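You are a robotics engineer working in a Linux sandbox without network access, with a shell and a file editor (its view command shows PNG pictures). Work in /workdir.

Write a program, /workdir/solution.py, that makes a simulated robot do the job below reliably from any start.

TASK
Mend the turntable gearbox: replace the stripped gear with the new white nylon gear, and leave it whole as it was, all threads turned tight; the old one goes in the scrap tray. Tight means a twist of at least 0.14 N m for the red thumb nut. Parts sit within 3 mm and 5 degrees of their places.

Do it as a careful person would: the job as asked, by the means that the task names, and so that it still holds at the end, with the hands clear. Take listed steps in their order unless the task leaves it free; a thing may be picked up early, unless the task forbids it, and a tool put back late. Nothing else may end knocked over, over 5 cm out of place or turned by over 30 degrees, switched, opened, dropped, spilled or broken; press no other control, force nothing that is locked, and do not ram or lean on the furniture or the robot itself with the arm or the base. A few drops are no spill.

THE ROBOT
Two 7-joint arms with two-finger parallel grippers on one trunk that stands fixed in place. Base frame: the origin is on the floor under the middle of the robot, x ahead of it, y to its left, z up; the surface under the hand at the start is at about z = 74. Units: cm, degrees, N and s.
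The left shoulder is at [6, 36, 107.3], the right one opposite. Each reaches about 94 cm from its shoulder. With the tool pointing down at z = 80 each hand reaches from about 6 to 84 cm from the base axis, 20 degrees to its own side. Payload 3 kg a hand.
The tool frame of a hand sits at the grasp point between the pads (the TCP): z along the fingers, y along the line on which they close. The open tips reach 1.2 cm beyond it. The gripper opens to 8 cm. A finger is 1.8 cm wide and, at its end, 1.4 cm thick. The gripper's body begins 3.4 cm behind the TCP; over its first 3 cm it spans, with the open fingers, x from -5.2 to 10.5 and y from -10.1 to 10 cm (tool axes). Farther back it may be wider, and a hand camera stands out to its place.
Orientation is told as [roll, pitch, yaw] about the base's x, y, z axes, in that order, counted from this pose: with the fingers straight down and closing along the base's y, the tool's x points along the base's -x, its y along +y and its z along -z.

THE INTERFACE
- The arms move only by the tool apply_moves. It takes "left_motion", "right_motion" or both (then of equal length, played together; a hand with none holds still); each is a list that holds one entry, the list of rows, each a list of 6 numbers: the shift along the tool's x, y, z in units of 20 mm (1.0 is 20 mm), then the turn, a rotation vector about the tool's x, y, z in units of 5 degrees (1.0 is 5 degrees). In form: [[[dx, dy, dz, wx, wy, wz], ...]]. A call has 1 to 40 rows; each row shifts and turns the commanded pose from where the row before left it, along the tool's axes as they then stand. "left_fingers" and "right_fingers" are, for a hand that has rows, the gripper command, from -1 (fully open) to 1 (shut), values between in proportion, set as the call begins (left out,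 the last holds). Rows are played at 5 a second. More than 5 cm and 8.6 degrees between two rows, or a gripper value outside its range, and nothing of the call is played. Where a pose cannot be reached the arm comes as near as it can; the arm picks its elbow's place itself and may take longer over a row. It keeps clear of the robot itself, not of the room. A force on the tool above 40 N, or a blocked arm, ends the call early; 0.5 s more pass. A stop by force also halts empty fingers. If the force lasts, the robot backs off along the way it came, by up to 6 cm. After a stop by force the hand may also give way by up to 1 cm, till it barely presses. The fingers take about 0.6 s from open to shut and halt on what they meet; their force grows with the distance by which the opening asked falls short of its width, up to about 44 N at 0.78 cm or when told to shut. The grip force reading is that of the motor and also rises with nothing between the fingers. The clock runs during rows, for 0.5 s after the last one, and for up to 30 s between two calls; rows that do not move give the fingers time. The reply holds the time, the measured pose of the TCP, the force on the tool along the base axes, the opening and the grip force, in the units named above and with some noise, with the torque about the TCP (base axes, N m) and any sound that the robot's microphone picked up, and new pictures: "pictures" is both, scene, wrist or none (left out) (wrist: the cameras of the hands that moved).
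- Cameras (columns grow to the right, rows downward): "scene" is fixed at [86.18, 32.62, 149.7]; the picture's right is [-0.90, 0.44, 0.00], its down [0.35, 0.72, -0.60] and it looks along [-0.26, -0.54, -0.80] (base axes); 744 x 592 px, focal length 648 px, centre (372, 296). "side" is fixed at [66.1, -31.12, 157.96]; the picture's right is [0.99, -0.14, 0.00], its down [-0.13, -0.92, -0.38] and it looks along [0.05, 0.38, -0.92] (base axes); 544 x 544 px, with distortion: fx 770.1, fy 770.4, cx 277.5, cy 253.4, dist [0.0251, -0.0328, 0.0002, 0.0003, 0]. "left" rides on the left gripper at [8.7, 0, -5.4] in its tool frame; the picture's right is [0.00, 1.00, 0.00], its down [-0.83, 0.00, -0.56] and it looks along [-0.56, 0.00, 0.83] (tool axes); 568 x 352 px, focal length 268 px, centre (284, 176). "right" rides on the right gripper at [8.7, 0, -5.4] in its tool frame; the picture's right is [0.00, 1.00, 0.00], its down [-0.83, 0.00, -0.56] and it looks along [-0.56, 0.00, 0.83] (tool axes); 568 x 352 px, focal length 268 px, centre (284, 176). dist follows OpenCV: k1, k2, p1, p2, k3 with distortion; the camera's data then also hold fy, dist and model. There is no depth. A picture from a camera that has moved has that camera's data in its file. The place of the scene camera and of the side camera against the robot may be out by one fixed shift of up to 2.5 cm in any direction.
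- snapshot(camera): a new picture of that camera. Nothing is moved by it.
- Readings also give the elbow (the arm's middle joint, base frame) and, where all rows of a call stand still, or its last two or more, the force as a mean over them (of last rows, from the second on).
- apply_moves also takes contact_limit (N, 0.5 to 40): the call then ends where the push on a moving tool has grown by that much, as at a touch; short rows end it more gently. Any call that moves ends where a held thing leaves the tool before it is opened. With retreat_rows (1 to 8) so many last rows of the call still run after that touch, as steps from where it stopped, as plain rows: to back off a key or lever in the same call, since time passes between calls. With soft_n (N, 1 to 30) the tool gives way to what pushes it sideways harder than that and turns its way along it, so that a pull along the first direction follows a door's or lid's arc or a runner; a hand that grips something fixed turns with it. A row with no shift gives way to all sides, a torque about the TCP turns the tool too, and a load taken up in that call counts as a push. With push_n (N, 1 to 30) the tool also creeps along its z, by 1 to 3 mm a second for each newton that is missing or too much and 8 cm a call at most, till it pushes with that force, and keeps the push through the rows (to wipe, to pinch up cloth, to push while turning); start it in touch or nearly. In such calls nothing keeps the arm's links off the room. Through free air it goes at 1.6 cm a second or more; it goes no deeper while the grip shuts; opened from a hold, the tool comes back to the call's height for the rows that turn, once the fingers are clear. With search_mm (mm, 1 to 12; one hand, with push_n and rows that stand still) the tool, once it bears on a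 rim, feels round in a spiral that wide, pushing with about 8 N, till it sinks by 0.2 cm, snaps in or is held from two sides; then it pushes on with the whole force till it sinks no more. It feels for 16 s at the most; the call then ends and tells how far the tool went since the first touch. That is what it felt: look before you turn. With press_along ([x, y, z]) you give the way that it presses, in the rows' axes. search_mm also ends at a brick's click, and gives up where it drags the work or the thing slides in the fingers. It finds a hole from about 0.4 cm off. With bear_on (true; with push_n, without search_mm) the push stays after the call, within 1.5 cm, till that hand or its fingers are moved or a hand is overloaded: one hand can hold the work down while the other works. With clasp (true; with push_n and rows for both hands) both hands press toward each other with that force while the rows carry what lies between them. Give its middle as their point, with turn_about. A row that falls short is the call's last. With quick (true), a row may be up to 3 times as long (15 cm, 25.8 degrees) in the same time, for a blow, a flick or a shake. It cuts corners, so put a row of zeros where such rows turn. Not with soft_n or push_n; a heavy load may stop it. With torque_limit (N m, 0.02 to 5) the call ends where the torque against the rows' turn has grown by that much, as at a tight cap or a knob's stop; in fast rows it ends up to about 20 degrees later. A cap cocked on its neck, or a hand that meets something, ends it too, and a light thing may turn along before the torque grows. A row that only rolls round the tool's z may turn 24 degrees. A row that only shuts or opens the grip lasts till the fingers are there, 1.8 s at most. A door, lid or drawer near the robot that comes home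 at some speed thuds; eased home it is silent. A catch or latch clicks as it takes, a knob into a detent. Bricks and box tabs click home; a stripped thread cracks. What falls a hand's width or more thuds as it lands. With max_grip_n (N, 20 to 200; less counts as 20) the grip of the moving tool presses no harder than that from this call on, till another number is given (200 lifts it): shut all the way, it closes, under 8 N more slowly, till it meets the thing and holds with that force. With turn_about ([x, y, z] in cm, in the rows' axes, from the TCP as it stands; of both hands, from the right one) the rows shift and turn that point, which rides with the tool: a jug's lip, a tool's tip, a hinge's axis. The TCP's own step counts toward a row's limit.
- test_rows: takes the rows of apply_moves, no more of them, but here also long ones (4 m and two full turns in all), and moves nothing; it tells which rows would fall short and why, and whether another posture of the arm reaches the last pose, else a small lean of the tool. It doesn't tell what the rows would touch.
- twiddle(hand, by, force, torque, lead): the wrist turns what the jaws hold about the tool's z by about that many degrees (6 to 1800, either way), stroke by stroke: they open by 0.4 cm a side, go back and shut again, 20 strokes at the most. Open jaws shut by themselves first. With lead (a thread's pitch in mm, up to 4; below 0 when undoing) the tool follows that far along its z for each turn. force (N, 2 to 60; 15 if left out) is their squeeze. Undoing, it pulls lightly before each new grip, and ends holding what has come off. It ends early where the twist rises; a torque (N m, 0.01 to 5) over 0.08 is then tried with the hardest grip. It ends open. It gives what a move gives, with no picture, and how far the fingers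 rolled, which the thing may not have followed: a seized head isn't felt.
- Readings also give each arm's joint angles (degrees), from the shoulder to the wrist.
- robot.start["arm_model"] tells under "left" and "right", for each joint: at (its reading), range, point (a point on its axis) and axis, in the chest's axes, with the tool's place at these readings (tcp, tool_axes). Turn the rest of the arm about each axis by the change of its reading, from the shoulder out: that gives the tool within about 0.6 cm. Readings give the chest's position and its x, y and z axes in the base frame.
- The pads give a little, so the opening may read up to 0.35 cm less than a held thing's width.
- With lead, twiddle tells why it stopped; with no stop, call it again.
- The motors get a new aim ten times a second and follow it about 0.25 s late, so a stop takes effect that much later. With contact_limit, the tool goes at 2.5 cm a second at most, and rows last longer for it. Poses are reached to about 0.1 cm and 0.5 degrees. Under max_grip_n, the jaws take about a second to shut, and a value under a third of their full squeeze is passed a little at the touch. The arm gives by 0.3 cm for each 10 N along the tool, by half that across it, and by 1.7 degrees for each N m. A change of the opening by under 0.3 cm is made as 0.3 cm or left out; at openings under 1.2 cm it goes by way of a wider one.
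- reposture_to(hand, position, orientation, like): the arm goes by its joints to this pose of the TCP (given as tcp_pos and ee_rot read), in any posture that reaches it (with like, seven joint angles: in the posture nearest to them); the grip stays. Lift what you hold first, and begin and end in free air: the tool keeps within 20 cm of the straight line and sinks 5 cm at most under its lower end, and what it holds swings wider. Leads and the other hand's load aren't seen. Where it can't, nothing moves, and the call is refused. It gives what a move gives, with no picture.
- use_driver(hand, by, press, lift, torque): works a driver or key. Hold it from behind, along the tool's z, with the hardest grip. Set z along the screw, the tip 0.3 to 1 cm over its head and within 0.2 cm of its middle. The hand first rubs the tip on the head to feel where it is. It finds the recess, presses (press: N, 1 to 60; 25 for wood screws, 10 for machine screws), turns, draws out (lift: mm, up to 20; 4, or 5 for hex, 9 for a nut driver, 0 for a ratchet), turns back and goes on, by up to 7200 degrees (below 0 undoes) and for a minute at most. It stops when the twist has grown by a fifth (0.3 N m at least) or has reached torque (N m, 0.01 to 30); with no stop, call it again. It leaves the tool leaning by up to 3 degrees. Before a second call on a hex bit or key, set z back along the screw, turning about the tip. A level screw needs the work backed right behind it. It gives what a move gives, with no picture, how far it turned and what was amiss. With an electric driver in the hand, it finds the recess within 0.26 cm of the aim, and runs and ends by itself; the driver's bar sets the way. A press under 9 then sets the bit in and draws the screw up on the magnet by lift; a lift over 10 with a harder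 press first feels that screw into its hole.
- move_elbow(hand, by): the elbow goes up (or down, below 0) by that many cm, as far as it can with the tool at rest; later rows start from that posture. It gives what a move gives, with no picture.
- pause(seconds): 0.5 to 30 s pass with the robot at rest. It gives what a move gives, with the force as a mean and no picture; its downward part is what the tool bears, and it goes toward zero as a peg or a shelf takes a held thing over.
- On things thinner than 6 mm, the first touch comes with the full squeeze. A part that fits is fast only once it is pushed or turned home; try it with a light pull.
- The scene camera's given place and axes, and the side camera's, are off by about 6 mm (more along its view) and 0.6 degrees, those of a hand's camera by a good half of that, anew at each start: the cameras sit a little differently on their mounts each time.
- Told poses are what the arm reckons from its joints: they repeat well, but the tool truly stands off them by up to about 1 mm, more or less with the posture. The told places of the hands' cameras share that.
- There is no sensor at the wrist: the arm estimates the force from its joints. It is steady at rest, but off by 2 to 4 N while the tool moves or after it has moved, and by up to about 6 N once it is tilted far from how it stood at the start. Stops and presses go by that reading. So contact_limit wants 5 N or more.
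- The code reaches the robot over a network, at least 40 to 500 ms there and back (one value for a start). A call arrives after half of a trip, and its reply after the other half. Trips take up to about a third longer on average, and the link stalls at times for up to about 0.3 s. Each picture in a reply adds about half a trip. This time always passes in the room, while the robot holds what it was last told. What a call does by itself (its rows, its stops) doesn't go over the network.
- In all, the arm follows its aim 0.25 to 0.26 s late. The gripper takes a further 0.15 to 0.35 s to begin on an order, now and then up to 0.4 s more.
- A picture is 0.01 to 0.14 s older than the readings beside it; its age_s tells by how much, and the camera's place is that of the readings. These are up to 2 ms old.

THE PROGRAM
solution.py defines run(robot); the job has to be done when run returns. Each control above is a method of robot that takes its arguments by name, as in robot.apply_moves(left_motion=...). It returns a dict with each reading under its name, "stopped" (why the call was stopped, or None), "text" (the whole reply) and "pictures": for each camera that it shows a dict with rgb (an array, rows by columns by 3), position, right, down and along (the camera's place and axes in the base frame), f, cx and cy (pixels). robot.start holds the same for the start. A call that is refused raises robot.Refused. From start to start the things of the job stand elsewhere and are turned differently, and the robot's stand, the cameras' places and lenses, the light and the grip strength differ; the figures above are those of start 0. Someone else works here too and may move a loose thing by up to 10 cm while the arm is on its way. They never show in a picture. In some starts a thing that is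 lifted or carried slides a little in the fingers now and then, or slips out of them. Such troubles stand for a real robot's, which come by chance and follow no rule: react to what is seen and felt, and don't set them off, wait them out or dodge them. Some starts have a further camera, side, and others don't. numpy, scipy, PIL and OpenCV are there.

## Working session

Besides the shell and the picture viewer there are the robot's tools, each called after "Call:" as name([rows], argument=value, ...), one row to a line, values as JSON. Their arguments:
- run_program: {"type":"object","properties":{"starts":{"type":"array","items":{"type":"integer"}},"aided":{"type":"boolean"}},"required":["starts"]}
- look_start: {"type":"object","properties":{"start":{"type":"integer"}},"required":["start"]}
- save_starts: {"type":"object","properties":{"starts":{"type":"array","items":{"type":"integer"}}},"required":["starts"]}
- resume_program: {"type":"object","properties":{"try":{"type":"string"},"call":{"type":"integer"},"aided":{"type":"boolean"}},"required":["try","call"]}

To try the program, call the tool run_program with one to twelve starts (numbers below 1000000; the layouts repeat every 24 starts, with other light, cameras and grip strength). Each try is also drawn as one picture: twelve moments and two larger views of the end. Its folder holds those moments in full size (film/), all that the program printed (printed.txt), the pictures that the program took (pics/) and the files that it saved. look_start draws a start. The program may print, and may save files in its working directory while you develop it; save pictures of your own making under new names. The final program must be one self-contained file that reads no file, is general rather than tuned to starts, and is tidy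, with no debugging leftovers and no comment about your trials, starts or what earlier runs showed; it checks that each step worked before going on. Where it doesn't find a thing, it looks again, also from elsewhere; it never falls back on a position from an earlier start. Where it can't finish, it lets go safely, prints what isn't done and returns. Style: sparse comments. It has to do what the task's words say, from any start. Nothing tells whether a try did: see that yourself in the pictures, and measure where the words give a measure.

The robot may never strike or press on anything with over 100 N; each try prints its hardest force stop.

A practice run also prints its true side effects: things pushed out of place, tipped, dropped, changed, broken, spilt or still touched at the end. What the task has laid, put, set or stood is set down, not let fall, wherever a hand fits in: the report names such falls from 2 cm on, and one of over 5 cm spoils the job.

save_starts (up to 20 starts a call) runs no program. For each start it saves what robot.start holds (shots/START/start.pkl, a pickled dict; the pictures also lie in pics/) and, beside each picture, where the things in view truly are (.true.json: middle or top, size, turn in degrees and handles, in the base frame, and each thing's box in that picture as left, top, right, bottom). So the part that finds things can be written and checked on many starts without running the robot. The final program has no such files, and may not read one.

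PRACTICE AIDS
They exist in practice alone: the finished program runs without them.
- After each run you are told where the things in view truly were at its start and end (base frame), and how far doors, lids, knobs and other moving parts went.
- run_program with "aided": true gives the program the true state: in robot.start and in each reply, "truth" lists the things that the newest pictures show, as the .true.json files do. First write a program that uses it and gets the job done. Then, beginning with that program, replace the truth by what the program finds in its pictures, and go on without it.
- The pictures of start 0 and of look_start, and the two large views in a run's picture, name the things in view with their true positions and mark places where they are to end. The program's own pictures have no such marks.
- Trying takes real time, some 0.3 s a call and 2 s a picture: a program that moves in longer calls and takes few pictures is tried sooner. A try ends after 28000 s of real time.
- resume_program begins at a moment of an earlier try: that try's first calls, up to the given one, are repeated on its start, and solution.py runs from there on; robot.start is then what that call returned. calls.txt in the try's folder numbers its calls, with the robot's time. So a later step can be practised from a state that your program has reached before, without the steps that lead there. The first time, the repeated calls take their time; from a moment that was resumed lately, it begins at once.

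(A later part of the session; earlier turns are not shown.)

```bash
cd /workdir; sed -n 1,500p solution.py
```

```text
"""Replace the stripped gear of the turntable gearbox. Units: cm, degrees, N."""
import itertools
from collections import deque, namedtuple
from contextlib import suppress
from functools import partial

import cv2
import numpy as np
from scipy.ndimage import grey_dilation
from scipy.spatial.transform import Rotation

TABLE = 74.0

# Places along the gearbox from its middle, and heights above the table.
STUD, AXLE, BRASS, BLACK = 7.2, 0.3, -3.0, 3.7
DECK, COVER_Z, NUT_Z, STUD_TOP = 3.4, 5.5, 6.1, 6.8
TEETH = 36
HUB_Z, DISC_Z = 1.9, 0.7


# ---------------------------------------------------------------- geometry

def wrap(angle, middle=0.0, period=360.0):
    return (angle - middle + period / 2) % period - period / 2 + middle


def heading(v):
    return np.degrees(np.arctan2(v[..., 1], v[..., 0]))


def turned(yaw, pitch=0.0, roll=0.0):
    return Rotation.from_euler('xyz', [roll, pitch, yaw], degrees=True).as_matrix()


def pose_at(xy, z=TABLE, yaw=0.0):
    """A pose is x, y, z, yaw, pitch, roll."""
    return np.array([xy[0], xy[1], z, yaw, 0.0, 0.0])


def raised(pose, z):
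    return np.array([*pose[:2], z, *pose[3:]])


def placed(points, pose):
    return np.asarray(points, float) @ turned(*pose[3:]).T + pose[:3]


def axis_of(pose):
    return turned(*pose[3:])[:, 2]


def along(pose, x, y=0.0):
    return placed([x, y, 0.0], pose)[:2]


def gap(a, b):
    return float(np.hypot(a[0] - b[0], a[1] - b[1]))


def stands(pose):
    """Whether a thing stands upright on the table."""
    return abs(pose[2] - TABLE) < 0.01 and not pose[4:].any()


def cylinder(radius, *heights, x=0.0):
    t = np.linspace(0, 2 * np.pi, 48, endpoint=False)
    return np.array([[x + radius * np.cos(a), radius * np.sin(a), z] for z in heights for a in t])


def rounded_box(length, width, height, radius):
    rays = np.array([v for v in itertools.product((0, 1, 2), repeat=3) if any(v)], float)
    corner = np.array([length, width, height]) / 2 - radius + radius * rays / np.linalg.norm(rays, axis=1)[:, None]
    return np.vstack([corner * s for s in itertools.product((-1, 1), repeat=3)]) + [0, 0, height / 2]


def plate(length, width, height, radius):
    return np.vstack([cylinder(radius, 0, height) + [sx * (length / 2 - radius), sy * (width / 2 - radius), 0]
                      for sx in (-1, 1) for sy in (-1, 1)])


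def block(xs, ys, top):
    return np.array(list(itertools.product(xs, ys, (0, top))), float)


def paint(image, points, value):
    corners = np.clip(np.round(points * 16), -30000, 30000).astype(np.int32)
    cv2.fillConvexPoly(image, cv2.convexHull(corners), value, shift=4)


# ---------------------------------------------------------------- the things

# Where the jaws take a part: the height of that place, its width, the opening to pass it and the tips' least height.
Grip = namedtuple('Grip', 'height width opening tips')
HUB, RIM = Grip(1.35, 1.4, 2.8, DISC_Z + 0.2), Grip(0.35, 3.45, 5.0, 0.2)
HEAD, EDGES = Grip(1.0, 2.08, 3.6, 0.2), Grip(0.3, 4.38, 6.4, 0.08)


class Part:
    """Convex solids over the part's foot, its colour, its seat, the tilts at which it can rest, and its grips."""

    def __init__(self, name, solids, colour, seat, tilts, *grips):
        self.name, self.colour, self.seat, self.tilts, self.grips = name, colour, seat, tilts, grips
        self.solids, self.points = np.array(solids), np.vstack(solids)
        self.size = np.ptp(self.points, axis=0)
        self.middle = np.array([0, 0, self.size[2] / 2])

    def grip(self, pose):
        return self.grips[0 if axis_of(pose)[2] > 0.9 else -1]

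    def about(self, centre, angles):
        return np.array([*(centre - turned(*angles) @ self.middle), *angles], float)

    def lowest(self, pose):
        return placed(self.points, pose)[:, 2].min()

    def rested(self, pose):
        return raised(pose, pose[2] + TABLE - self.lowest(pose))


NEW_GEAR, OLD_GEAR = (
    Part(name, [cylinder(1.68, 0, DISC_Z), cylinder(0.7, DISC_Z, 2.0)], colour, (AXLE, 0, DECK), (0, 90, 130, 180), HUB, RIM)
    for name, colour in (('new gear', 'white'), ('stripped gear', 'tan')))
NUTS = [Part(name, [cylinder(1.065, 0.55, 1.44), cylinder(0.6, 0, 0.55)], 'red', (x, 0, NUT_Z), (0, 50, 90, 180), HEAD)
        for name, x in (('first nut', -STUD), ('second nut', STUD))]
COVER = Part('cover', [plate(17, 4.4, 0.6, 0.8)], 'veiled', (0, 0, COVER_Z), (0,), EDGES)
PARTS = [NEW_GEAR, OLD_GEAR, COVER, *NUTS]

MOTOR = block((-6.5, -3.5), (3.4, 7.2), DECK)
GEARBOX_BLOCKS = [block((-8.5, 8.5), (-3.4, 3.4), DECK), MOTOR,
                  *(cylinder(0.8, 0, STUD_TOP, x=x) for x in (-STUD, STUD)),
                  *(cylinder(0.6, 0, DECK + 2.4, x=x) for x in (BRASS, AXLE, BLACK)),
                  *(cylinder(radius, 0, DECK + DISC_Z, x=x) for x, radius in ((-5.1, 0.8), (BRASS, 1.45), (BLACK, 1.55)))]
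TRAY_FLOOR = 0.4
TRAY_BLOCKS = [block((-5.5, 5.5), (-4.25, 4.25), TRAY_FLOOR),
               *(block((5.2 * s, 5.5 * s), (-4.25, 4.25), 2.8) for s in (-1, 1)),
               *(block((-5.5, 5.5), (3.95 * s, 4.25 * s), 2.8) for s in (-1, 1))]


# ---------------------------------------------------------------- seeing

# A convex solid, the picture channel in which it stands out, and its colour class.
Shape = namedtuple('Shape', 'points channel colour')

BODY = [Shape(rounded_box(17.0, 6.8, DECK - 0.11, 0.41) + [0, 0, 0.11], 'cool', 'cool')]
NUT = [Shape(solid, 'warm', 'red') for solid in NUTS[0].solids]
TRAY = [Shape(plate(11.0, 8.5, 2.8, 0.8), 'warm', 'red')]
BORE = [Shape(cylinder(0.25, HUB_Z), 'dark', None)]


class Eye:
    """What is learnt about a hand's camera: the table's colour in it, and how it sits on its mount."""

    def __init__(self):
        self.tint = None
        self.mount = np.zeros(6)


class View:
    """A picture, balanced so that the table is neutral."""

    def __init__(self, picture, eye):
        self.eye = eye
        self.origin = np.array(picture['position'], float)
        self.axes = np.array([picture['right'], picture['down'], picture['along']], float).T
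        self.focal = picture['f']
        self.centre = np.array([picture['cx'], picture['cy']]) - 0.5
        rgb = cv2.GaussianBlur(picture['rgb'].astype(np.float32), (0, 0), 0.7) + 6
        self.size = np.array(rgb.shape[1::-1])
        chroma = np.log(rgb[..., ::2] / rgb[..., 1:2])
        if eye.tint is None:
            counts, *bins = np.histogram2d(*chroma.reshape(-1, 2).T, bins=20, range=[[-1, 1]] * 2)
            warm = bins[0][:-1, None] - bins[1][None, :-1] > 0.25
            peak = np.unravel_index(np.argmax(counts * (1 + 9 * warm)), counts.shape)
            eye.tint = np.array([b[i] + 0.05 for b, i in zip(bins, peak)])
        like = (np.abs(chroma - eye.tint) < [0.1, 0.15]).all(axis=2)
        if like.mean() > 0.15:
            eye.tint = np.median(chroma[like], axis=0)
        a, b = np.moveaxis(chroma - eye.tint, 2, 0)
        green = rgb[..., 1]
        self.channels = {'warm': green * (np.exp(a) - 1), 'cool': green * (np.exp(b) - np.exp(a)), 'dark': -green}
        greener = cv2.GaussianBlur(a + b - np.maximum(0.13 * (b - a) - 0.025, 0.02), (0, 0), 1.5) < 0
        self.masks = {
            'red': (a > 0.3) & (b > -0.13),
            'blue': (b - a > 0.62) & (b - a < 1.15),
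            'cool': (b - a > 0.17) & (a < 0.02),
            'white': (b - a > 0.25) & (b - a < 0.62) & (a < 0) & (green > 0.4 * np.median(green)),
            'tan': (a + b < -0.11) & (b > -0.45) & (np.abs(a + 0.04) < 0.11),
            'veiled': (b - a > 0.11) & (b - a < 0.8) & (a < -0.05) & greener,
        }
        self.masks['wood'] = (np.abs(a) < 0.1) & (np.abs(b) < 0.15) & ~self.masks['tan'] & ~self.masks['veiled']

    def frame(self, mount=None):
        mount = self.eye.mount if mount is None else mount
        return self.origin + self.axes @ mount[:3], self.axes @ cv2.Rodrigues(np.radians(mount[3:]))[0]

    def project(self, points, mount=None):
        origin, axes = self.frame(mount)
        q = (points - origin) @ axes
        return self.centre + self.focal * q[..., :2] / np.maximum(q[..., 2:], 0.5)

    def hit(self, pixels, z):
        origin, axes = self.frame()
        rays = np.column_stack([(pixels - self.centre) / self.focal, np.ones(len(pixels))]) @ axes.T
        return origin + rays * ((z - origin[2]) / np.minimum(rays[:, 2], -0.05))[:, None]

    def shows(self, pixels, margin=2):
        return ((pixels > margin) & (pixels < self.size - 1 - margin)).all(axis=-1)

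    def sample(self, image, pixels):
        uv = np.atleast_3d(pixels.astype(np.float32).T).T
        return cv2.remap(image.astype(np.float32), uv[..., 0], uv[..., 1], cv2.INTER_LINEAR).reshape(pixels.shape[:-1])

    def share(self, colour, points):
        return float(self.sample(self.masks[colour], self.project(np.reshape(points, (-1, 3)))).mean())

    def blobs(self, colour, z, length, width):
        """Poses of the patches of a colour that have about this size when laid on the plane z."""
        mask = cv2.morphologyEx(self.masks[colour].astype(np.uint8), cv2.MORPH_OPEN, np.ones((3, 3), np.uint8))
        mask = cv2.morphologyEx(mask, cv2.MORPH_CLOSE, np.ones((5, 5), np.uint8))
        for contour in cv2.findContours(mask, cv2.RETR_EXTERNAL, cv2.CHAIN_APPROX_NONE)[0]:
            flat = self.hit(contour[:, 0].astype(float), z)[:, :2].astype(np.float32)
            middle, (a, b), angle = cv2.minAreaRect(flat)
            if length[0] < max(a, b) < length[1] and width[0] < min(a, b) < width[1]:
                yield pose_at(middle, yaw=angle + 90 * (a < b))

    def outline(self, shape, pose):
        """Points of a shape along its outline, their pixels and the outward normals there."""
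        pixels = self.project(placed(shape.points, pose))
        hull = cv2.convexHull(pixels.astype(np.float32), returnPoints=False)[:, 0]
        hull = np.append(hull, hull[0])
        sides = np.diff(pixels[hull], axis=0)
        lengths = np.linalg.norm(sides, axis=1) + 1e-9
        ends = np.cumsum(lengths)
        marks = (np.arange(n := int(np.clip(ends[-1] / 1.5, 16, 160))) + 0.5) * ends[-1] / n
        k = np.searchsorted(ends, marks)
        t = (1 - (ends[k] - marks) / lengths[k])[:, None]
        points = shape.points[hull[k]] * (1 - t) + shape.points[hull[k + 1]] * t
        normals = sides[k, ::-1] * [1, -1] / lengths[k, None]
        return points, self.project(placed(points, pose)), normals

    def edges(self, shape, pose, reach, others=()):
        """The edges near a shape's outline where no other shape joins it, and the number of places searched."""
        points, pixels, normals = self.outline(shape, pose)
        seen = self.shows(pixels, 4)
        for other in others:
            _, rim, out = self.outline(other, pose)
            seen &= (pixels @ out.T - (rim * out).sum(axis=1)).max(axis=1) > 2
        if not seen.any():
            return points[seen], pixels[seen], normals[seen], 0
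        points, pixels, normals = points[seen], pixels[seen], normals[seen]
        steps = np.arange(-reach - 1.5, reach + 1.6, 0.5)
        lines = pixels[:, None] + steps[:, None] * normals[:, None]
        profile = self.sample(self.channels[shape.channel], lines)
        fall = (profile[:, :-4] - profile[:, 4:]) * self.shows(lines[:, 2:-2])
        rank = fall * (1 - 0.4 * (steps[2:-2] / reach) ** 2)
        if shape.colour:
            rank = rank * self.sample(self.masks[shape.colour], lines[:, 2:-2] - 2 * normals[:, None])
        k = np.clip(np.argmax(rank, axis=1), 1, fall.shape[1] - 2)
        rows = np.arange(len(k))
        before, peak, after = fall[rows, k - 1], fall[rows, k], fall[rows, k + 1]
        bend = np.minimum(before - 2 * peak + after, -1e-6)
        offset = steps[k + 2] + 0.5 * np.clip((before - after) / (2 * bend), -1.5, 1.5)
        good = (rank[rows, k] > 5) & (np.abs(offset) < reach)
        return points[good], (pixels + offset[:, None] * normals)[good], normals[good], len(rows)


def fit(views, shapes, pose, slack, reaches=(8, 4, 2, 2), calibrate=False):
    """Move a pose, within its slack, till the shapes' outlines lie on the pictures' edges.

    Returns the pose and the share of the outlines that was matched. With calibrate, the camera's mount is fitted too.
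    """
    eye = views[0].eye
    x = np.concatenate([pose, np.zeros(6)]).astype(float)
    prior, mount = x.copy(), eye.mount.copy()
    slack = np.concatenate([slack, np.repeat([0.4, 0.5], 3) * calibrate])
    free = np.flatnonzero(slack)
    score = 0.0
    for reach in reaches:
        found = [(view, *view.edges(shape, x[:6], reach, [s for s in shapes if s is not shape]))
                 for view in views for shape in shapes]
        searched = sum(f[4] for f in found)
        found = [f for f in found if len(f[1])]
        if sum(len(f[1]) for f in found) < 8:
            return x[:6], 0.0

        def misfit(x):
            return np.concatenate([
                ((view.project(placed(points, x[:6]), mount + x[6:] if calibrate else None) - pixels) * normals).sum(axis=1)
                for view, points, pixels, normals, _ in found])

        error = misfit(x)
        slope = np.column_stack([(misfit(x + 1e-3 * np.eye(12)[i]) - error) / 1e-3 for i in free])
        step = np.zeros(len(free))
        for scale in (reach, reach / 2, reach / 3, reach / 3, reach / 3):
            weight = 1 / (1 + ((error + slope @ step) / scale) ** 2) ** 2
            step = -np.linalg.solve(slope.T @ (weight[:, None] * slope) + np.diag(slack[free] ** -2.0),
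                                    slope.T @ (weight * error) + (x - prior)[free] / slack[free] ** 2)
        x[free] += step
        if calibrate:
            eye.mount = mount + x[6:]
        score = float((np.abs(error + slope @ step) < 1.2).sum() / searched)
    return x[:6], score


FLAT = np.array([2.0, 2.0, 0, 10.0, 0, 0])
ROUND = np.array([2.0, 2.0, 0, 0, 0, 0])


def find_bore(view, pose, span):
    """The pose of a gear near this one, from the dark spot in its hub, and that spot's contrast."""
    steps = np.arange(-span, span + 0.01, 0.05)
    shifts = np.array([[x, y, 0] for x in steps for y in steps])

    def darkness(radius):
        ring = placed(cylinder(radius, HUB_Z)[::4], pose)
        return view.sample(view.channels['dark'], view.project(ring + shifts[:, None]))

    contrast = 1 - (darkness(0.1).mean(axis=1) - 1) / (np.sort(darkness(0.45), axis=1)[:, -2] - 1)
    best = np.argmax(contrast)
    pose, score = fit([view], BORE, pose + [*shifts[best], 0, 0, 0], ROUND / 10, (3, 2, 2))
    return pose, contrast[best] * (score > 0.6)


def tooth_angle(view, pose):
    """The direction of one of a gear's teeth."""
    t = np.linspace(0, 2 * np.pi, 360, endpoint=False)
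    ring = np.column_stack([1.66 * np.cos(t), 1.66 * np.sin(t), np.full(len(t), DISC_Z)]) + pose[:3]
    light = -view.sample(view.channels['dark'], view.project(ring))
    return np.degrees(np.angle(np.sum((light - light.mean()) * np.exp(1j * TEETH * t)))) / TEETH


def best_of(found, least):
    found = [f for f in found if f[1] > least]
    return max(found, key=lambda f: f[1])[0] if found else None


def facing(views, case):
    """The gearbox's pose, turned so that its x runs from the brass gear to the black one."""
    votes = 0
    for view in views:
        brass, black = (view.project(placed(cylinder(1.0, DECK + DISC_Z, x=x), case)) for x in (-3.3, 3.3))
        if view.shows(brass).all() and view.shows(black).all():
            cool = view.channels['cool']
            votes += np.clip(np.median(view.sample(cool, black)) - np.median(view.sample(cool, brass)), -15, 15)
    return pose_at(case, yaw=wrap(case[3] + 180 * (votes < 0)))


def find_case(views, shapes):
    found = []
    for view in views:
        for guess in view.blobs('blue', TABLE + 2, (14, 25), (5, 14)):
            pose, score = fit([view], BODY, guess, FLAT + [0, 0, 0.5, 0, 0, 0], (12, 12, 8, 6, 4, 3, 2))
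            deck = view.project(placed([[0, 0, DECK]], pose))
            found.append((pose_at(view.hit(deck, TABLE + DECK)[0], yaw=pose[3]), score))
    pose = best_of(found, 0.5)
    return None if pose is None else fit(views, shapes, pose, FLAT, (8, 8, 4, 4))[0]


def find_tray(views):
    return best_of([fit([view], TRAY, guess, FLAT, (10, 6, 3, 2))
                    for view in views for guess in view.blobs('red', TABLE + 1.4, (9, 17), (6, 14))], 0.35)


def cover_facing(views, cover):
    """The cover's pose, turned so that its holes lie as the gearbox's axles do."""
    def clearness(pose):
        holes = [placed(cylinder(0.12, 0.3, x=x)[::8], pose) for x in (-STUD, BRASS, AXLE, BLACK, STUD)]
        return -sum(view.sample(view.channels['cool'], view.project(np.vstack(holes))).sum() for view in views)

    ways = [pose_at(along(cover, x, y), yaw=cover[3] + turn)
            for turn in (0, 180) for x in np.arange(-0.2, 0.21, 0.05) for y in (-0.1, 0, 0.1)]
    return pose_at(cover, yaw=max(ways, key=clearness)[3])


STEPS = (0.8, 0.4, 0.2, 0.1, 0.05, 0.025)


class Search:
    """Finds how a part lies, by laying its silhouette on its colour in some pictures.

    What lies beyond the table, and the other solids, count neither for it nor against it.
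    """

    def __init__(self, views, part, table, others=()):
        self.views, self.part, self.evidence = views, part, []
        self.sure = 0.75 if part.colour == 'white' else 0.58
        for view in views:
            own = cv2.morphologyEx(view.masks[part.colour].astype(np.uint8), cv2.MORPH_OPEN, np.ones((3, 3), np.uint8))
            evidence = np.where(own, 1, np.where(view.masks['wood'], -1, -0.3)).astype(np.float32) * table.within(view)
            for points in others:
                paint(evidence, view.project(points), 0)
            self.evidence.append(evidence)

    def silhouettes(self, pose, margin=1):
        solids = placed(self.part.solids, pose)
        for view, evidence in zip(self.views, self.evidence):
            pixels = view.project(solids)
            low, high = np.clip([pixels.min(axis=(0, 1)) - margin, pixels.max(axis=(0, 1)) + margin + 1], 0, view.size).astype(int)
            if (high - low).min() > margin:
                inside = np.zeros((high - low)[::-1], np.uint8)
                for solid in pixels:
                    paint(inside, solid - low, 1)
                yield inside, evidence[low[1]:high[1], low[0]:high[0]], pixels

    def gain(self, pose):
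        return sum((inside * evidence).sum() for inside, evidence, _ in self.silhouettes(pose))

    def score(self, pose):
        """The share of the silhouette that has the part's colour, less that of its surroundings, in the best views."""
        scores = [0.0] * 3
        for inside, evidence, pixels in self.silhouettes(pose, 7):
            around = cv2.dilate(inside, np.ones((13, 13), np.uint8)) - cv2.dilate(inside, np.ones((5, 5), np.uint8))
            area = cv2.contourArea(cv2.convexHull(pixels.reshape(-1, 2).astype(np.float32)))
            scores.append((evidence[inside > 0] > 0).sum() / max(np.count_nonzero(inside * evidence), area / 2)
                          - (evidence[around > 0] > 0).sum() / (np.count_nonzero(around * evidence) + 1))
        return np.mean(sorted(scores)[-min(3, len(self.views)):])

    def refine(self, pose, free, resting=False, steps=STEPS):
        """Climb to the best pose nearby; the part never sinks into the table, and a resting one stays on it."""
        part = self.part

        def supported(pose):
            return part.rested(pose) if resting or part.lowest(pose) < TABLE else pose

        pose = supported(pose)
        best = self.gain(pose)
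        units = np.diag([1, 1, 1, *(100 / part.size[[0, 0, 1]])])[list(free)]
        for step in steps:
            for _ in range(12):
                start = best
                for change in np.vstack([units, -units]) * step:
                    trial = supported(part.about(placed(part.middle, pose) + turned(pose[3]) @ change[:3], pose[3:] + change[3:]))
                    if (gain := self.gain(trial)) > best + 1:
                        pose, best = trial, gain
                if best == start:
                    break
        return pose

    def guesses(self):
        part = self.part
        for view, evidence in zip(self.views, self.evidence):
            for contour in cv2.findContours((evidence > 0).astype(np.uint8), cv2.RETR_EXTERNAL, cv2.CHAIN_APPROX_SIMPLE)[0]:
                poses = []
                for z in TABLE + part.middle[2] + np.array([0, 1.5, 3.5, 5, 6.5]):
                    middle, sides, angle = cv2.minAreaRect(view.hit(contour[:, 0].astype(float), z)[:, :2].astype(np.float32))
                    if 0.4 < min(sides) / part.size[1] < 2 and 0.3 < max(sides) / part.size[0] < 2.4:
                        poses.append(part.about(np.array([*middle, z]), (angle + 90 * (sides[0] < sides[1]), 0, 0)))
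                if poses:
                    yield max(poses, key=self.gain)

    def leads(self, hints=()):
        """The few likeliest places, the best first."""
        found = []
        for guess in sorted([*hints, *self.guesses()], key=self.score, reverse=True)[:10]:
            guess = self.refine(guess, range(4), steps=STEPS[:3])
            if all(gap(guess, other) > 1.5 for other in found):
                found.append(guess)
        return [pose for pose in sorted(found, key=self.score, reverse=True)[:3] if self.score(pose) > 0.4]

    def attitude(self, lead):
        """How the part lies near a lead; upright is taken to be likelier than tipped, and that than propped up."""
        starts = [self.part.about(placed(self.part.middle, lead), (lead[3] + turn, tilt, 0))
                  for tilt in self.part.tilts for turn in (range(0, 360, 30) if tilt % 180 else [0])]

        def merit(pose):
            return self.gain(pose) * (1.02 if stands(pose) else 1)

        def best(shifts, turns, resting):
            rough = sorted((self.refine(pose, shifts, resting, STEPS[:4]) for pose in starts), key=merit)
            return max((self.refine(pose, shifts + turns, resting, STEPS[1:]) for pose in rough[-5:]), key=merit)

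        resting, propped = best((0, 1), (3,), True), best((0, 1, 2), (3, 4, 5), False)
        alike = (axis_of(resting) @ axis_of(propped) > 0.99
                 and placed(self.part.middle, propped)[2] < placed(self.part.middle, resting)[2] + 0.5)
        return resting if alike or self.gain(resting) > 0.94 * self.gain(propped) else propped


# ---------------------------------------------------------------- moving

DOWN = np.diag([-1.0, 1.0, -1.0])
CLEAR = TABLE + 11.5
REACH = 78.6
SWING = 120.0
PITCHES = range(-24, 45, 4)


def tip_depth(pitch):
    """How far the fingers reach below the TCP."""
    return 1.3 * np.cos(np.radians(pitch)) + 0.9 * abs(np.sin(np.radians(pitch)))


def righting(pitch, tilt):
    """The pitch that brings a thing most nearly upright which is tilted so in a hand of this pitch, and the tilt left."""
    leans = np.arange(PITCHES[0], PITCHES[-1] + 1)
    left = np.abs(wrap(tilt + leans - pitch))
    return leans[np.argmin(left)], left.min()


class Trouble(Exception):
    pass
```

```bash
cd /workdir; sed -n 501,980p solution.py
```

```text
class Lost(Trouble):
    def __init__(self, message, part, place):
        super().__init__(message)
        self.part, self.place = part, place


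class Hand:
    def __init__(self, robot, name):
        self.robot, self.name = robot, name
        self.side = 1 if name == 'left' else -1
        self.shoulder = np.add(robot.start['chest position'], robot.start['arm_model'][name]['point'][0])[:2]
        self.eye = Eye()
        # The held part, its width, and its foot and axes as seen from the hand.
        self.holding, self.held_width, self.offset, self.axes = None, 0.0, np.zeros(3), np.eye(3)
        self.opening = 8.0
        self.unloaded = deque([0.0], 9)
        self.read(robot.start)
        self.aim = self.pose.copy()

    def read(self, reply):
        place = reply[self.name + '_tcp_pos']
        roll, pitch, yaw = reply[self.name + '_ee_rot']
        wrist = reply[self.name + '_joint angles'][6]
        self.pose = np.array([*place, wrap(yaw, self.bearing(place) + self.side * wrist), pitch, roll])
        self.width = reply[self.name + '_grip_width']
        self.force = np.array(reply[self.name + '_force'])
        return reply

    def call(self, control, **arguments):
        try:
            return self.read(control(**arguments))
        except self.robot.Refused as refusal:
            raise Trouble('the %s hand refused: %s' % (self.name, refusal)) from None

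    def bearing(self, xy):
        return heading(np.asarray(xy)[..., :2] - self.shoulder)

    def distance(self, xy):
        return np.linalg.norm(np.asarray(xy)[..., :2] - self.shoulder, axis=-1)

    def mid_yaw(self, xy):
        """The yaw at which the wrist has as much room either way."""
        return self.bearing(xy) - 45 * self.side

    def yaw_along(self, xy, yaw):
        """The one of yaw and its opposite that suits the wrist, looking outward if it can."""
        return wrap(yaw, self.bearing(xy) - 20 * self.side, 180)

    def can_stand(self, xy, yaw, pitch):
        reach = REACH - 16 * np.sin(np.radians(pitch)) * np.cos(np.radians(yaw - self.bearing(xy)))
        return (self.distance(xy) < reach) & (np.abs(wrap(yaw - self.mid_yaw(xy))) < 140 - abs(pitch) / 2)

    def within_reach(self, xy, reach=REACH):
        return self.shoulder + (xy[:2] - self.shoulder) * min(1.0, reach / self.distance(xy))

    def play(self, poses, opening=None, **options):
        """Run through poses, one a row. Returns whether a limit among the options ended it early."""
        for first in range(0, len(poses), 40):
            rows, last = [], self.aim
            for pose in poses[first:first + 40]:
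                a, b = turned(*last[3:]) @ DOWN, turned(*pose[3:]) @ DOWN
                turn = Rotation.from_matrix(a.T @ b).as_rotvec(degrees=True)
                rows.append([float(v) for v in (*((pose[:3] - last[:3]) @ a / 2), *(turn / 5))])
                last = pose
            if opening is not None:
                options[self.name + '_fingers'] = float(1 - opening / 4)
                self.opening = opening or self.opening
            reply = self.call(self.robot.apply_moves, **{self.name + '_motion': [rows]}, **options)
            stopped = reply['stopped']
            astray = stopped or 'push_n' in options or 'out of reach' in reply['text']
            self.aim = np.array(self.pose if astray else last, float)
            if not (stopped or self.holding or options):
                self.unloaded.append(self.force[2])
            self.check_hold('left the tool' in (stopped or ''))
            if stopped and not {'contact_limit', 'push_n'} & set(options):
                raise Trouble('the %s hand was stopped: %s' % (self.name, stopped))
            if stopped:
                return True
        return False

    def check_hold(self, gone=False):
        if self.holding and (gone or self.width < 0.5 * self.held_width):
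            part = self.holding
            with suppress(Trouble):
                self.release()
            raise Lost('the %s slipped out of the %s hand' % (part.name, self.name), part, pose_at(self.pose))

    def move(self, pose, step=3.0, turn=20.0, ease=False, **options):
        change = pose - self.aim
        if np.abs([*change[4:], *pose[4:]]).max() > 0.5 or np.linalg.norm(change[:3]) > 0.006 * abs(change[3]):
            turn = min(turn, 8.0)
        count = max(np.linalg.norm(change[:3]) / step, np.abs(change[3:]).sum() / turn, 0.5)
        t = np.linspace(0, 1, int(np.ceil(count * (1.5 if ease else 1))) + 1)[1:]
        return self.play([self.aim + change * k for k in (t * t * (3 - 2 * t) if ease else t)], **options)

    def shift(self, dz=0.0, dyaw=0.0, **options):
        return self.move(self.aim + [0, 0, dz, dyaw, 0, 0], **options)

    def to_height(self, z, **options):
        return self.shift(z - self.aim[2], **options)

    def travel(self, pose, within=1.5, **options):
        """Up to a clear height, then over to a pose at least as high; the hand leans only at the ends of its way."""
        if self.aim[2] < CLEAR - 0.2:
            self.to_height(CLEAR, step=2.0, ease=True)
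        for end in (self.aim, pose):
            if abs(end[4]) > 3:
                self.move(pose_at(self.within_reach(end), *end[2:4]), ease=True)
        self.move(pose, ease=True, **options)
        if np.linalg.norm(self.pose[:3] - pose[:3]) > 0.5:
            self.move(pose)
            self.play([self.aim.copy()] * 4)
        if np.linalg.norm(self.pose[:3] - pose[:3]) > within:
            self.aim = self.pose.copy()
            raise Trouble('the %s hand fell short of its aim' % self.name)

    def settle(self, pose, tolerance=0.025):
        """Come to a pose closely; little hops free the joints' friction."""
        before = self.force
        self.move(pose, step=1.0)
        for _ in range(6):
            error = self.pose - pose
            if np.hypot(*error[:2]) < tolerance and abs(error[2]) < 0.08 and np.abs(error[3:]).max() < 0.3:
                break
            if np.linalg.norm(self.force - before) > 9:
                break
            self.aim += 0.6 * np.clip(error, *np.outer((-1, 1), [0.2] * 3 + [1] * 3))
            self.play([pose + [0, 0, dz, 0, 0, 0] for dz in (0.25, 0.1, 0)])

    def lower(self, z, slack=0.25):
        """Down through what ought to be free air. Returns whether the hand met something within the slack."""
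        for _ in range(3):
            self.to_height(z, step=0.5, contact_limit=10)
            self.aim[2] = self.pose[2]
            if self.pose[2] < z + 0.25:
                return False
        if self.pose[2] > z + slack:
            raise Trouble('the %s hand met something on its way down' % self.name)
        return True

    def touch(self, z, force=6):
        """Down till the hand bears on something, to z at the most. Returns the height reached."""
        for _ in range(4):
            before = self.pose[2]
            if not self.to_height(z, step=0.12, contact_limit=force) or self.pose[2] > before - 0.15:
                break
        return self.pose[2]

    def jaws(self, opening, **options):
        self.play([self.aim.copy()], opening, **options)

    def grip(self, part, place, force=40, slack=0.25):
        grip = part.grip(place)
        self.jaws(0, max_grip_n=force)
        if self.width > grip.width + 0.2:
            self.jaws(0)
        if abs(self.width - grip.width) > slack or self.width < 0.5:
            self.jaws(self.opening)
            raise Lost('the %s hand missed the %s' % (self.name, part.name), part, place)
        axes = turned(*self.pose[3:])
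        self.holding, self.held_width, self.axes = part, self.width, axes.T @ turned(*place[3:])
        self.offset = (placed([0, 0, grip.height], place) - self.pose[:3]) @ axes * [1, 0, 1] - self.axes[:, 2] * grip.height

    def take(self, part, place, pose, exact=True):
        """From above a part's place, go down to a pose and grip it there; a part that lies anyhow is taken anyhow."""
        if not self.lower(pose[2] + 0.3, 0.25 if exact else 0.8):
            self.settle(pose, 0.04)
        self.grip(part, place, slack=0.25 if exact else 3)

    def twist(self):
        return heading(self.axes[:, 0])

    def placing(self, place, yaw):
        """The pose that puts the held part at a place."""
        tcp = place[:3] - turned(yaw) @ self.offset
        return pose_at(tcp, tcp[2], yaw)

    def release(self):
        if self.holding:
            self.holding = None
            self.jaws(self.opening)
        if self.width < self.opening - 0.25:
            self.jaws(self.opening)
        self.aim[2] = self.pose[2]

    def is_anchored(self):
        """Lift a little: does the gearbox's weight hang on what the hand holds? If so, go back down."""
        start, pulls = self.pose[2], []
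        for rise, least in ((0.4, 6.0), (0.7, 5.0), (1.0, 4.0)):
            self.to_height(start + rise, step=0.15)
            self.read(self.robot.pause(seconds=0.5))
            pulls.append(np.median(self.unloaded) - self.force[2])
            if np.mean(pulls) > least:
                self.to_height(start, step=0.2)
                return True
        return False

    def twiddle(self, **options):
        """Returns whether the twist rose to the torque asked for."""
        stopped = self.call(self.robot.twiddle, hand=self.name, **options)['stopped']
        self.aim = self.pose.copy()
        return 'torque' in (stopped or '')

    def look(self):
        self.read(self.robot.pause(seconds=0.5))
        reply = self.robot.snapshot(camera=self.name)
        self.check_hold()
        return View(reply['pictures'][self.name], self.eye)


# ---------------------------------------------------------------- room on the table

CELL, CORNER, CELLS = 0.5, np.array([35.0, -65.0]), (150, 260)
LOW, TALL = 4.3, 8.7


def cell_of(points):
    return (points[..., :2] - CORNER) / CELL


def value_at(field, points):
    index = np.clip(np.round(cell_of(points)).astype(int), 0, np.array(CELLS) - 1)
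    return field[index[..., 0], index[..., 1]]


def distances(free):
    return cv2.distanceTransform(free.astype(np.uint8), cv2.DIST_L2, 5) * CELL


class Table:
    """Where the table is, and how high clutter stands: all that no picture shows in front of bare wood or known things."""

    def __init__(self, views, known):
        grid = CORNER + CELL * np.moveaxis(np.indices(CELLS), 0, 2)
        empty = np.zeros((2, *CELLS), bool)
        for view in views:
            bare = cv2.morphologyEx(view.masks['wood'].astype(np.uint8), cv2.MORPH_OPEN, np.ones((3, 3), np.uint8))
            for points in known:
                paint(bare, view.project(points), 1)
            for level, z in enumerate((0.3, LOW)):
                empty[level] |= view.sample(bare, view.project(np.dstack([grid, np.full(CELLS, TABLE + z)]))) > 0.5
        _, labels, stats, _ = cv2.connectedComponentsWithStats(empty[0].astype(np.uint8))
        top = np.zeros(CELLS, np.uint8)
        paint(top, np.argwhere(labels == 1 + np.argmax(stats[1:, cv2.CC_STAT_AREA]))[:, ::-1], 1)
        self.inland = distances(np.pad(top[1:-1, 1:-1], 1))
        low, tall = ~empty & (self.inland > 1.5)
        self.clutter = np.where(tall & (distances(~low) < 1.5), TALL, LOW * low)

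    def within(self, view):
        """The pixels of a picture that look at the table."""
        pixels = np.indices(view.size).T.reshape(-1, 2)
        return value_at(self.inland, view.hit(pixels, TABLE)).reshape(view.size[::-1]) > 0


class Obstacles:
    """Heights of the clutter and of known solids, with sloping sides, and the distance to the nearest of either."""

    def __init__(self, table, solids):
        heights = np.zeros(CELLS, np.float32)
        for points in sorted(solids, key=lambda points: points[:, 2].max()):
            paint(heights, cell_of(points)[:, ::-1], float(points[:, 2].max() - TABLE))
        slope = -3 * np.maximum(CELL * np.hypot(*np.indices((9, 9)) - 4) - 0.3, 0)
        self.clutter, self.solids = (TABLE + grey_dilation(h, structure=slope) for h in (table.clutter, heights))
        self.room = distances(heights + table.clutter == 0)

    def crowding(self, spots, z, yaw, pitch, opening):
        """How far the hand would come too near to things, at each of some spots."""
        body = np.array([[x, y, h] for x in np.linspace(-10.5, 5.2, 11) for y in np.linspace(-10.1, 10.1, 15)
                         for h in (3.4, 5.5, 8) if h < 4 or x in (-10.5, 5.2)])
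        fingers = np.array([[x, s * (opening / 2 + y), h] for x in (-0.9, 0.9) for s in (-1, 1)
                            for y, h in ((0, -1.2), (1.4, -1.2), (2.8, 1.5))])
        corner = (np.abs(body[:, 0]) > 4.5) & (np.abs(body[:, 1]) > 5)
        points = placed(np.vstack([body, fingers]), np.array([0, 0, z, yaw, pitch, 0]))
        xy = spots[:, None, :2] + points[:, :2]
        soft = np.clip(value_at(self.clutter, xy) - points[:, 2], 0, 1.3) @ np.append(np.where(corner, 0.15, 1), [5] * len(fingers))
        hard = np.maximum(value_at(self.solids, xy) - points[:, 2], 0) * np.append(np.where(corner, 0.4, 1), [1] * len(fingers))
        return 0.5 * soft + 10 * hard.max(axis=1)


# ---------------------------------------------------------------- the job

LEAD = 0.1
THREAD = 2160
TIGHT = 0.2


class Job:
    def __init__(self, robot):
        self.left, self.right = self.hands = [Hand(robot, name) for name in ('left', 'right')]
        self.case = self.home = self.tray = self.table = None
        self.views = []
        self.mounted = {OLD_GEAR, COVER, *NUTS}
        self.loose, self.leads = {}, {}
        self.tried = []
        self.undone = dict.fromkeys(NUTS, 0.0)

    def nearest(self, xy):
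        return min(self.hands, key=lambda hand: hand.distance(xy))

    def holder(self, part):
        return next((hand for hand in self.hands if hand.holding is part), None)

    def lift(self, part):
        """How high a nut stands on its thread."""
        return float(np.clip(self.undone.get(part, 0), 0, THREAD)) * LEAD / 360

    def place(self, part):
        """Where a part sits on the gearbox."""
        xyz = placed(part.seat, self.case)
        return pose_at(xyz, xyz[2] + self.lift(part), self.case[3])

    def case_shapes(self):
        return BODY + [shape._replace(points=shape.points + nut.seat + [0, 0, self.lift(nut)])
                       for nut in NUTS if nut in self.mounted for shape in NUT]

    def obstacles(self, without=None, case=True):
        poses = {part: self.place(part) for part in self.mounted if case} | self.loose
        solids = [placed(solid, pose) for part, pose in poses.items() if part is not without for solid in part.solids]
        solids += [placed(solid, self.tray) for solid in TRAY_BLOCKS]
        solids += [placed(solid, self.case) for solid in GEARBOX_BLOCKS if case]
        return Obstacles(self.table, solids)

    def park(self, hand, beyond=0.0):
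        """Take a hand clear of work at this y; a load stays over free table."""
        y = hand.side * max(34, hand.side * beyond + 26)
        if hand.side * (y - hand.aim[1]) < 0.5 and (hand.holding or hand.aim[0] < 49):
            return
        pose = pose_at((48, y), TABLE + 24, -20 * hand.side)
        if hand.holding:
            spots = np.array([[[x, y + dy] for dy in (-8, 0, 8)] for x in range(52, 72)])
            room = np.minimum(value_at(self.obstacles().room, spots), value_at(self.table.inland, spots))
            pose = pose_at(spots[np.argmax(room.sum(axis=1)), 1], CLEAR, -90 * hand.side)
        hand.travel(pose)

    def use(self, hand, place=(0, 0)):
        self.park(self.right if hand is self.left else self.left, place[1])
        return hand

    # ------------------------------------------------------------ looking

    def survey(self, wider=False):
        spots = [(58, 32), (72, 22), (58, 18), (58, 4)] + [(72, 6), (48, 12), (72, 40)] * wider
        views = []
        for hand in self.hands:
            if wider or hand.holding is not COVER:
                self.put_aside(hand)
                self.use(hand)
                for x, y in spots:
                    hand.travel(pose_at((x, y * hand.side), TABLE + 26), within=12)
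                    views.append(hand.look())
        self.views = views
        self.map_table()

    def note_case(self, pose):
        self.case = pose if self.case is None else pose_at(pose, yaw=wrap(pose[3], self.case[3], 180))

    def map_table(self):
        case, tray = find_case(self.views, self.case_shapes()), find_tray(self.views)
        if case is None or tray is None:
            raise Trouble('the %s is not in sight' % ('gearbox' if case is None else 'scrap tray'))
        self.note_case(case)
        self.tray = tray
        known = [placed(solid, self.case) for solid in (plate(19, 8.6, 3.8, 1), plate(19, 6.2, 8.2, 1), block((-7.3, -2.7), (2, 8), DECK))]
        known += [placed(plate(13, 10.5, 3.2, 1), tray)]
        self.table = Table(self.views, known)
        for part in PARTS:
            if part not in self.mounted and not self.holder(part):
                search = self.search(part, self.views)
                self.leads[part] = search.leads()
                known += [placed(plate(*part.size + [2, 2, 1], 1), pose) for pose in self.leads[part] if search.score(pose) > search.sure]
        self.table = Table(self.views, known)

    def search(self, part, views):
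        """A search for a part that leaves out the known things of its colour."""
        others = [placed(MOTOR, self.case)]
        if part is OLD_GEAR:
            others = [placed(cylinder(1.6, DECK, DECK + DISC_Z, x=BRASS), self.case)]
        if part in NUTS:
            poses = {nut: self.place(nut) for nut in NUTS if nut in self.mounted} | self.loose
            others = [placed(cylinder(1.3, -0.2, 1.7), poses[nut]) for nut in NUTS if nut is not part and nut in poses]
            others += [placed(plate(11.6, 9.1, 3.0, 0.8), self.tray)]
        return Search(views, part, self.table, others)

    def examine(self, part, lead):
        """Look at a place from four sides, and at any better place that this shows. Returns how the part lies there."""
        for _ in range(4):
            self.loose[part] = lead
            hand = min(self.hands, key=lambda h: h.distance(lead) + 40 * bool(h.holding) + 40 * (h.distance(lead) > REACH + 2))
            self.put_aside(hand)
            self.use(hand, lead)
            middle, views = hand.mid_yaw(lead), []
            for turn in np.array([120, 40, -40, -120]) * (1 if hand.aim[3] > middle else -1):
                pose = pose_at(lead, CLEAR + 1, middle + turn)
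                hand.travel(pose_at(hand.within_reach(along(pose, -4)), *pose[2:4]), within=12, opening=8.0)
                views.append(hand.look())
            search = self.search(part, views)
            rated = [(pose, search.score(pose)) for pose in map(search.attitude, search.leads([lead]))]
            found, best = best_of(rated, search.sure), best_of(rated, 0.4)
            self.loose[part] = lead if found is None else found
            if self.under_cover(part):
                self.move_cover()
            elif best is None or gap(best, lead) < 3:
                break
            else:
                lead = best
        return cover_facing(views, found) if part is COVER and found is not None and stands(found) else found

    def under_cover(self, part):
        if part is COVER or COVER not in self.loose or part.lowest(self.loose[part]) > TABLE + 0.4:
            return False
        offset = (placed(part.middle, self.loose[part]) - self.loose[COVER][:3]) @ turned(self.loose[COVER][3])
        return (np.abs(offset) < (COVER.size + part.size[0]) / 2)[:2].all()

    def move_cover(self):
        hand = self.bring(COVER, *self.hands, exact=False)
        self.put_aside(hand)
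        self.pick(hand, COVER)
        self.put_aside(hand)

    def find(self, part):
        """See how a loose part lies: near its last place, or else wherever a survey hints at it."""
        leads = [self.loose[part]] if part in self.loose else []
        for wider in (False, True, None):
            for lead in leads:
                found = self.examine(part, lead)
                if found is not None:
                    return self.note(part, found)
            if wider is not None:
                self.survey(wider)
                leads = self.leads[part]
        raise Trouble('the %s is not to be found' % part.name)

    def note(self, part, place):
        self.loose[part] = place
        if part not in NUTS and np.abs(place - self.place(part))[:3].max() < 0.35 and axis_of(place)[2] > 0.995:
            self.mounted.add(part)
            del self.loose[part]
            raise Trouble('the %s has dropped onto its seat' % part.name)
        return place

    def calibrate(self):
        """Learn how each camera sits on its hand, from pictures taken while the hand turns over the gearbox."""
        seen = []
        for hand in self.hands:
            xy = self.use(hand, self.case).within_reach(self.case, 76.5)
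            views = []
            for turn in (105, 35, -35, -105):
                hand.travel(pose_at(xy, CLEAR + 0.5, hand.mid_yaw(xy) + turn * hand.side))
                views.append(hand.look())
            guess = find_case(views, BODY)
            for pose in [self.case] + [guess] * (guess is not None):
                hand.eye.mount = np.zeros(6)
                pose, score = fit(views, self.case_shapes(), pose, FLAT, (24, 24, 16, 16, 12, 8, 8, 4, 4, 2, 2), True)
                if score > 0.65:
                    self.note_case(pose)
                    break
            else:
                hand.eye.mount = np.zeros(6)
                raise Trouble('the gearbox does not match in the %s camera' % hand.name)
            seen += views
        return seen

    def locate(self, hand):
        """Measure the gearbox's pose from straight above it. Returns the pictures."""
        for _ in range(4):
            xy, views = self.use(hand, self.case).within_reach(self.case), []
            yaw = hand.yaw_along(xy, self.case[3])
            for turn in (wrap(yaw + 90, hand.mid_yaw(xy), 180), yaw):
                hand.travel(pose_at(xy, CLEAR + 0.5, turn))
                views.append(hand.look())
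            pose = best_of([fit(views, self.case_shapes(), self.case, FLAT, reaches)
                            for reaches in ((4, 4, 2, 2), (16, 12, 8, 4, 2, 2))], 0.55)
            if pose is None:
                self.survey()
                continue
            moved, self.case = gap(pose, self.case), pose
            if moved < 0.6:
                return views
```

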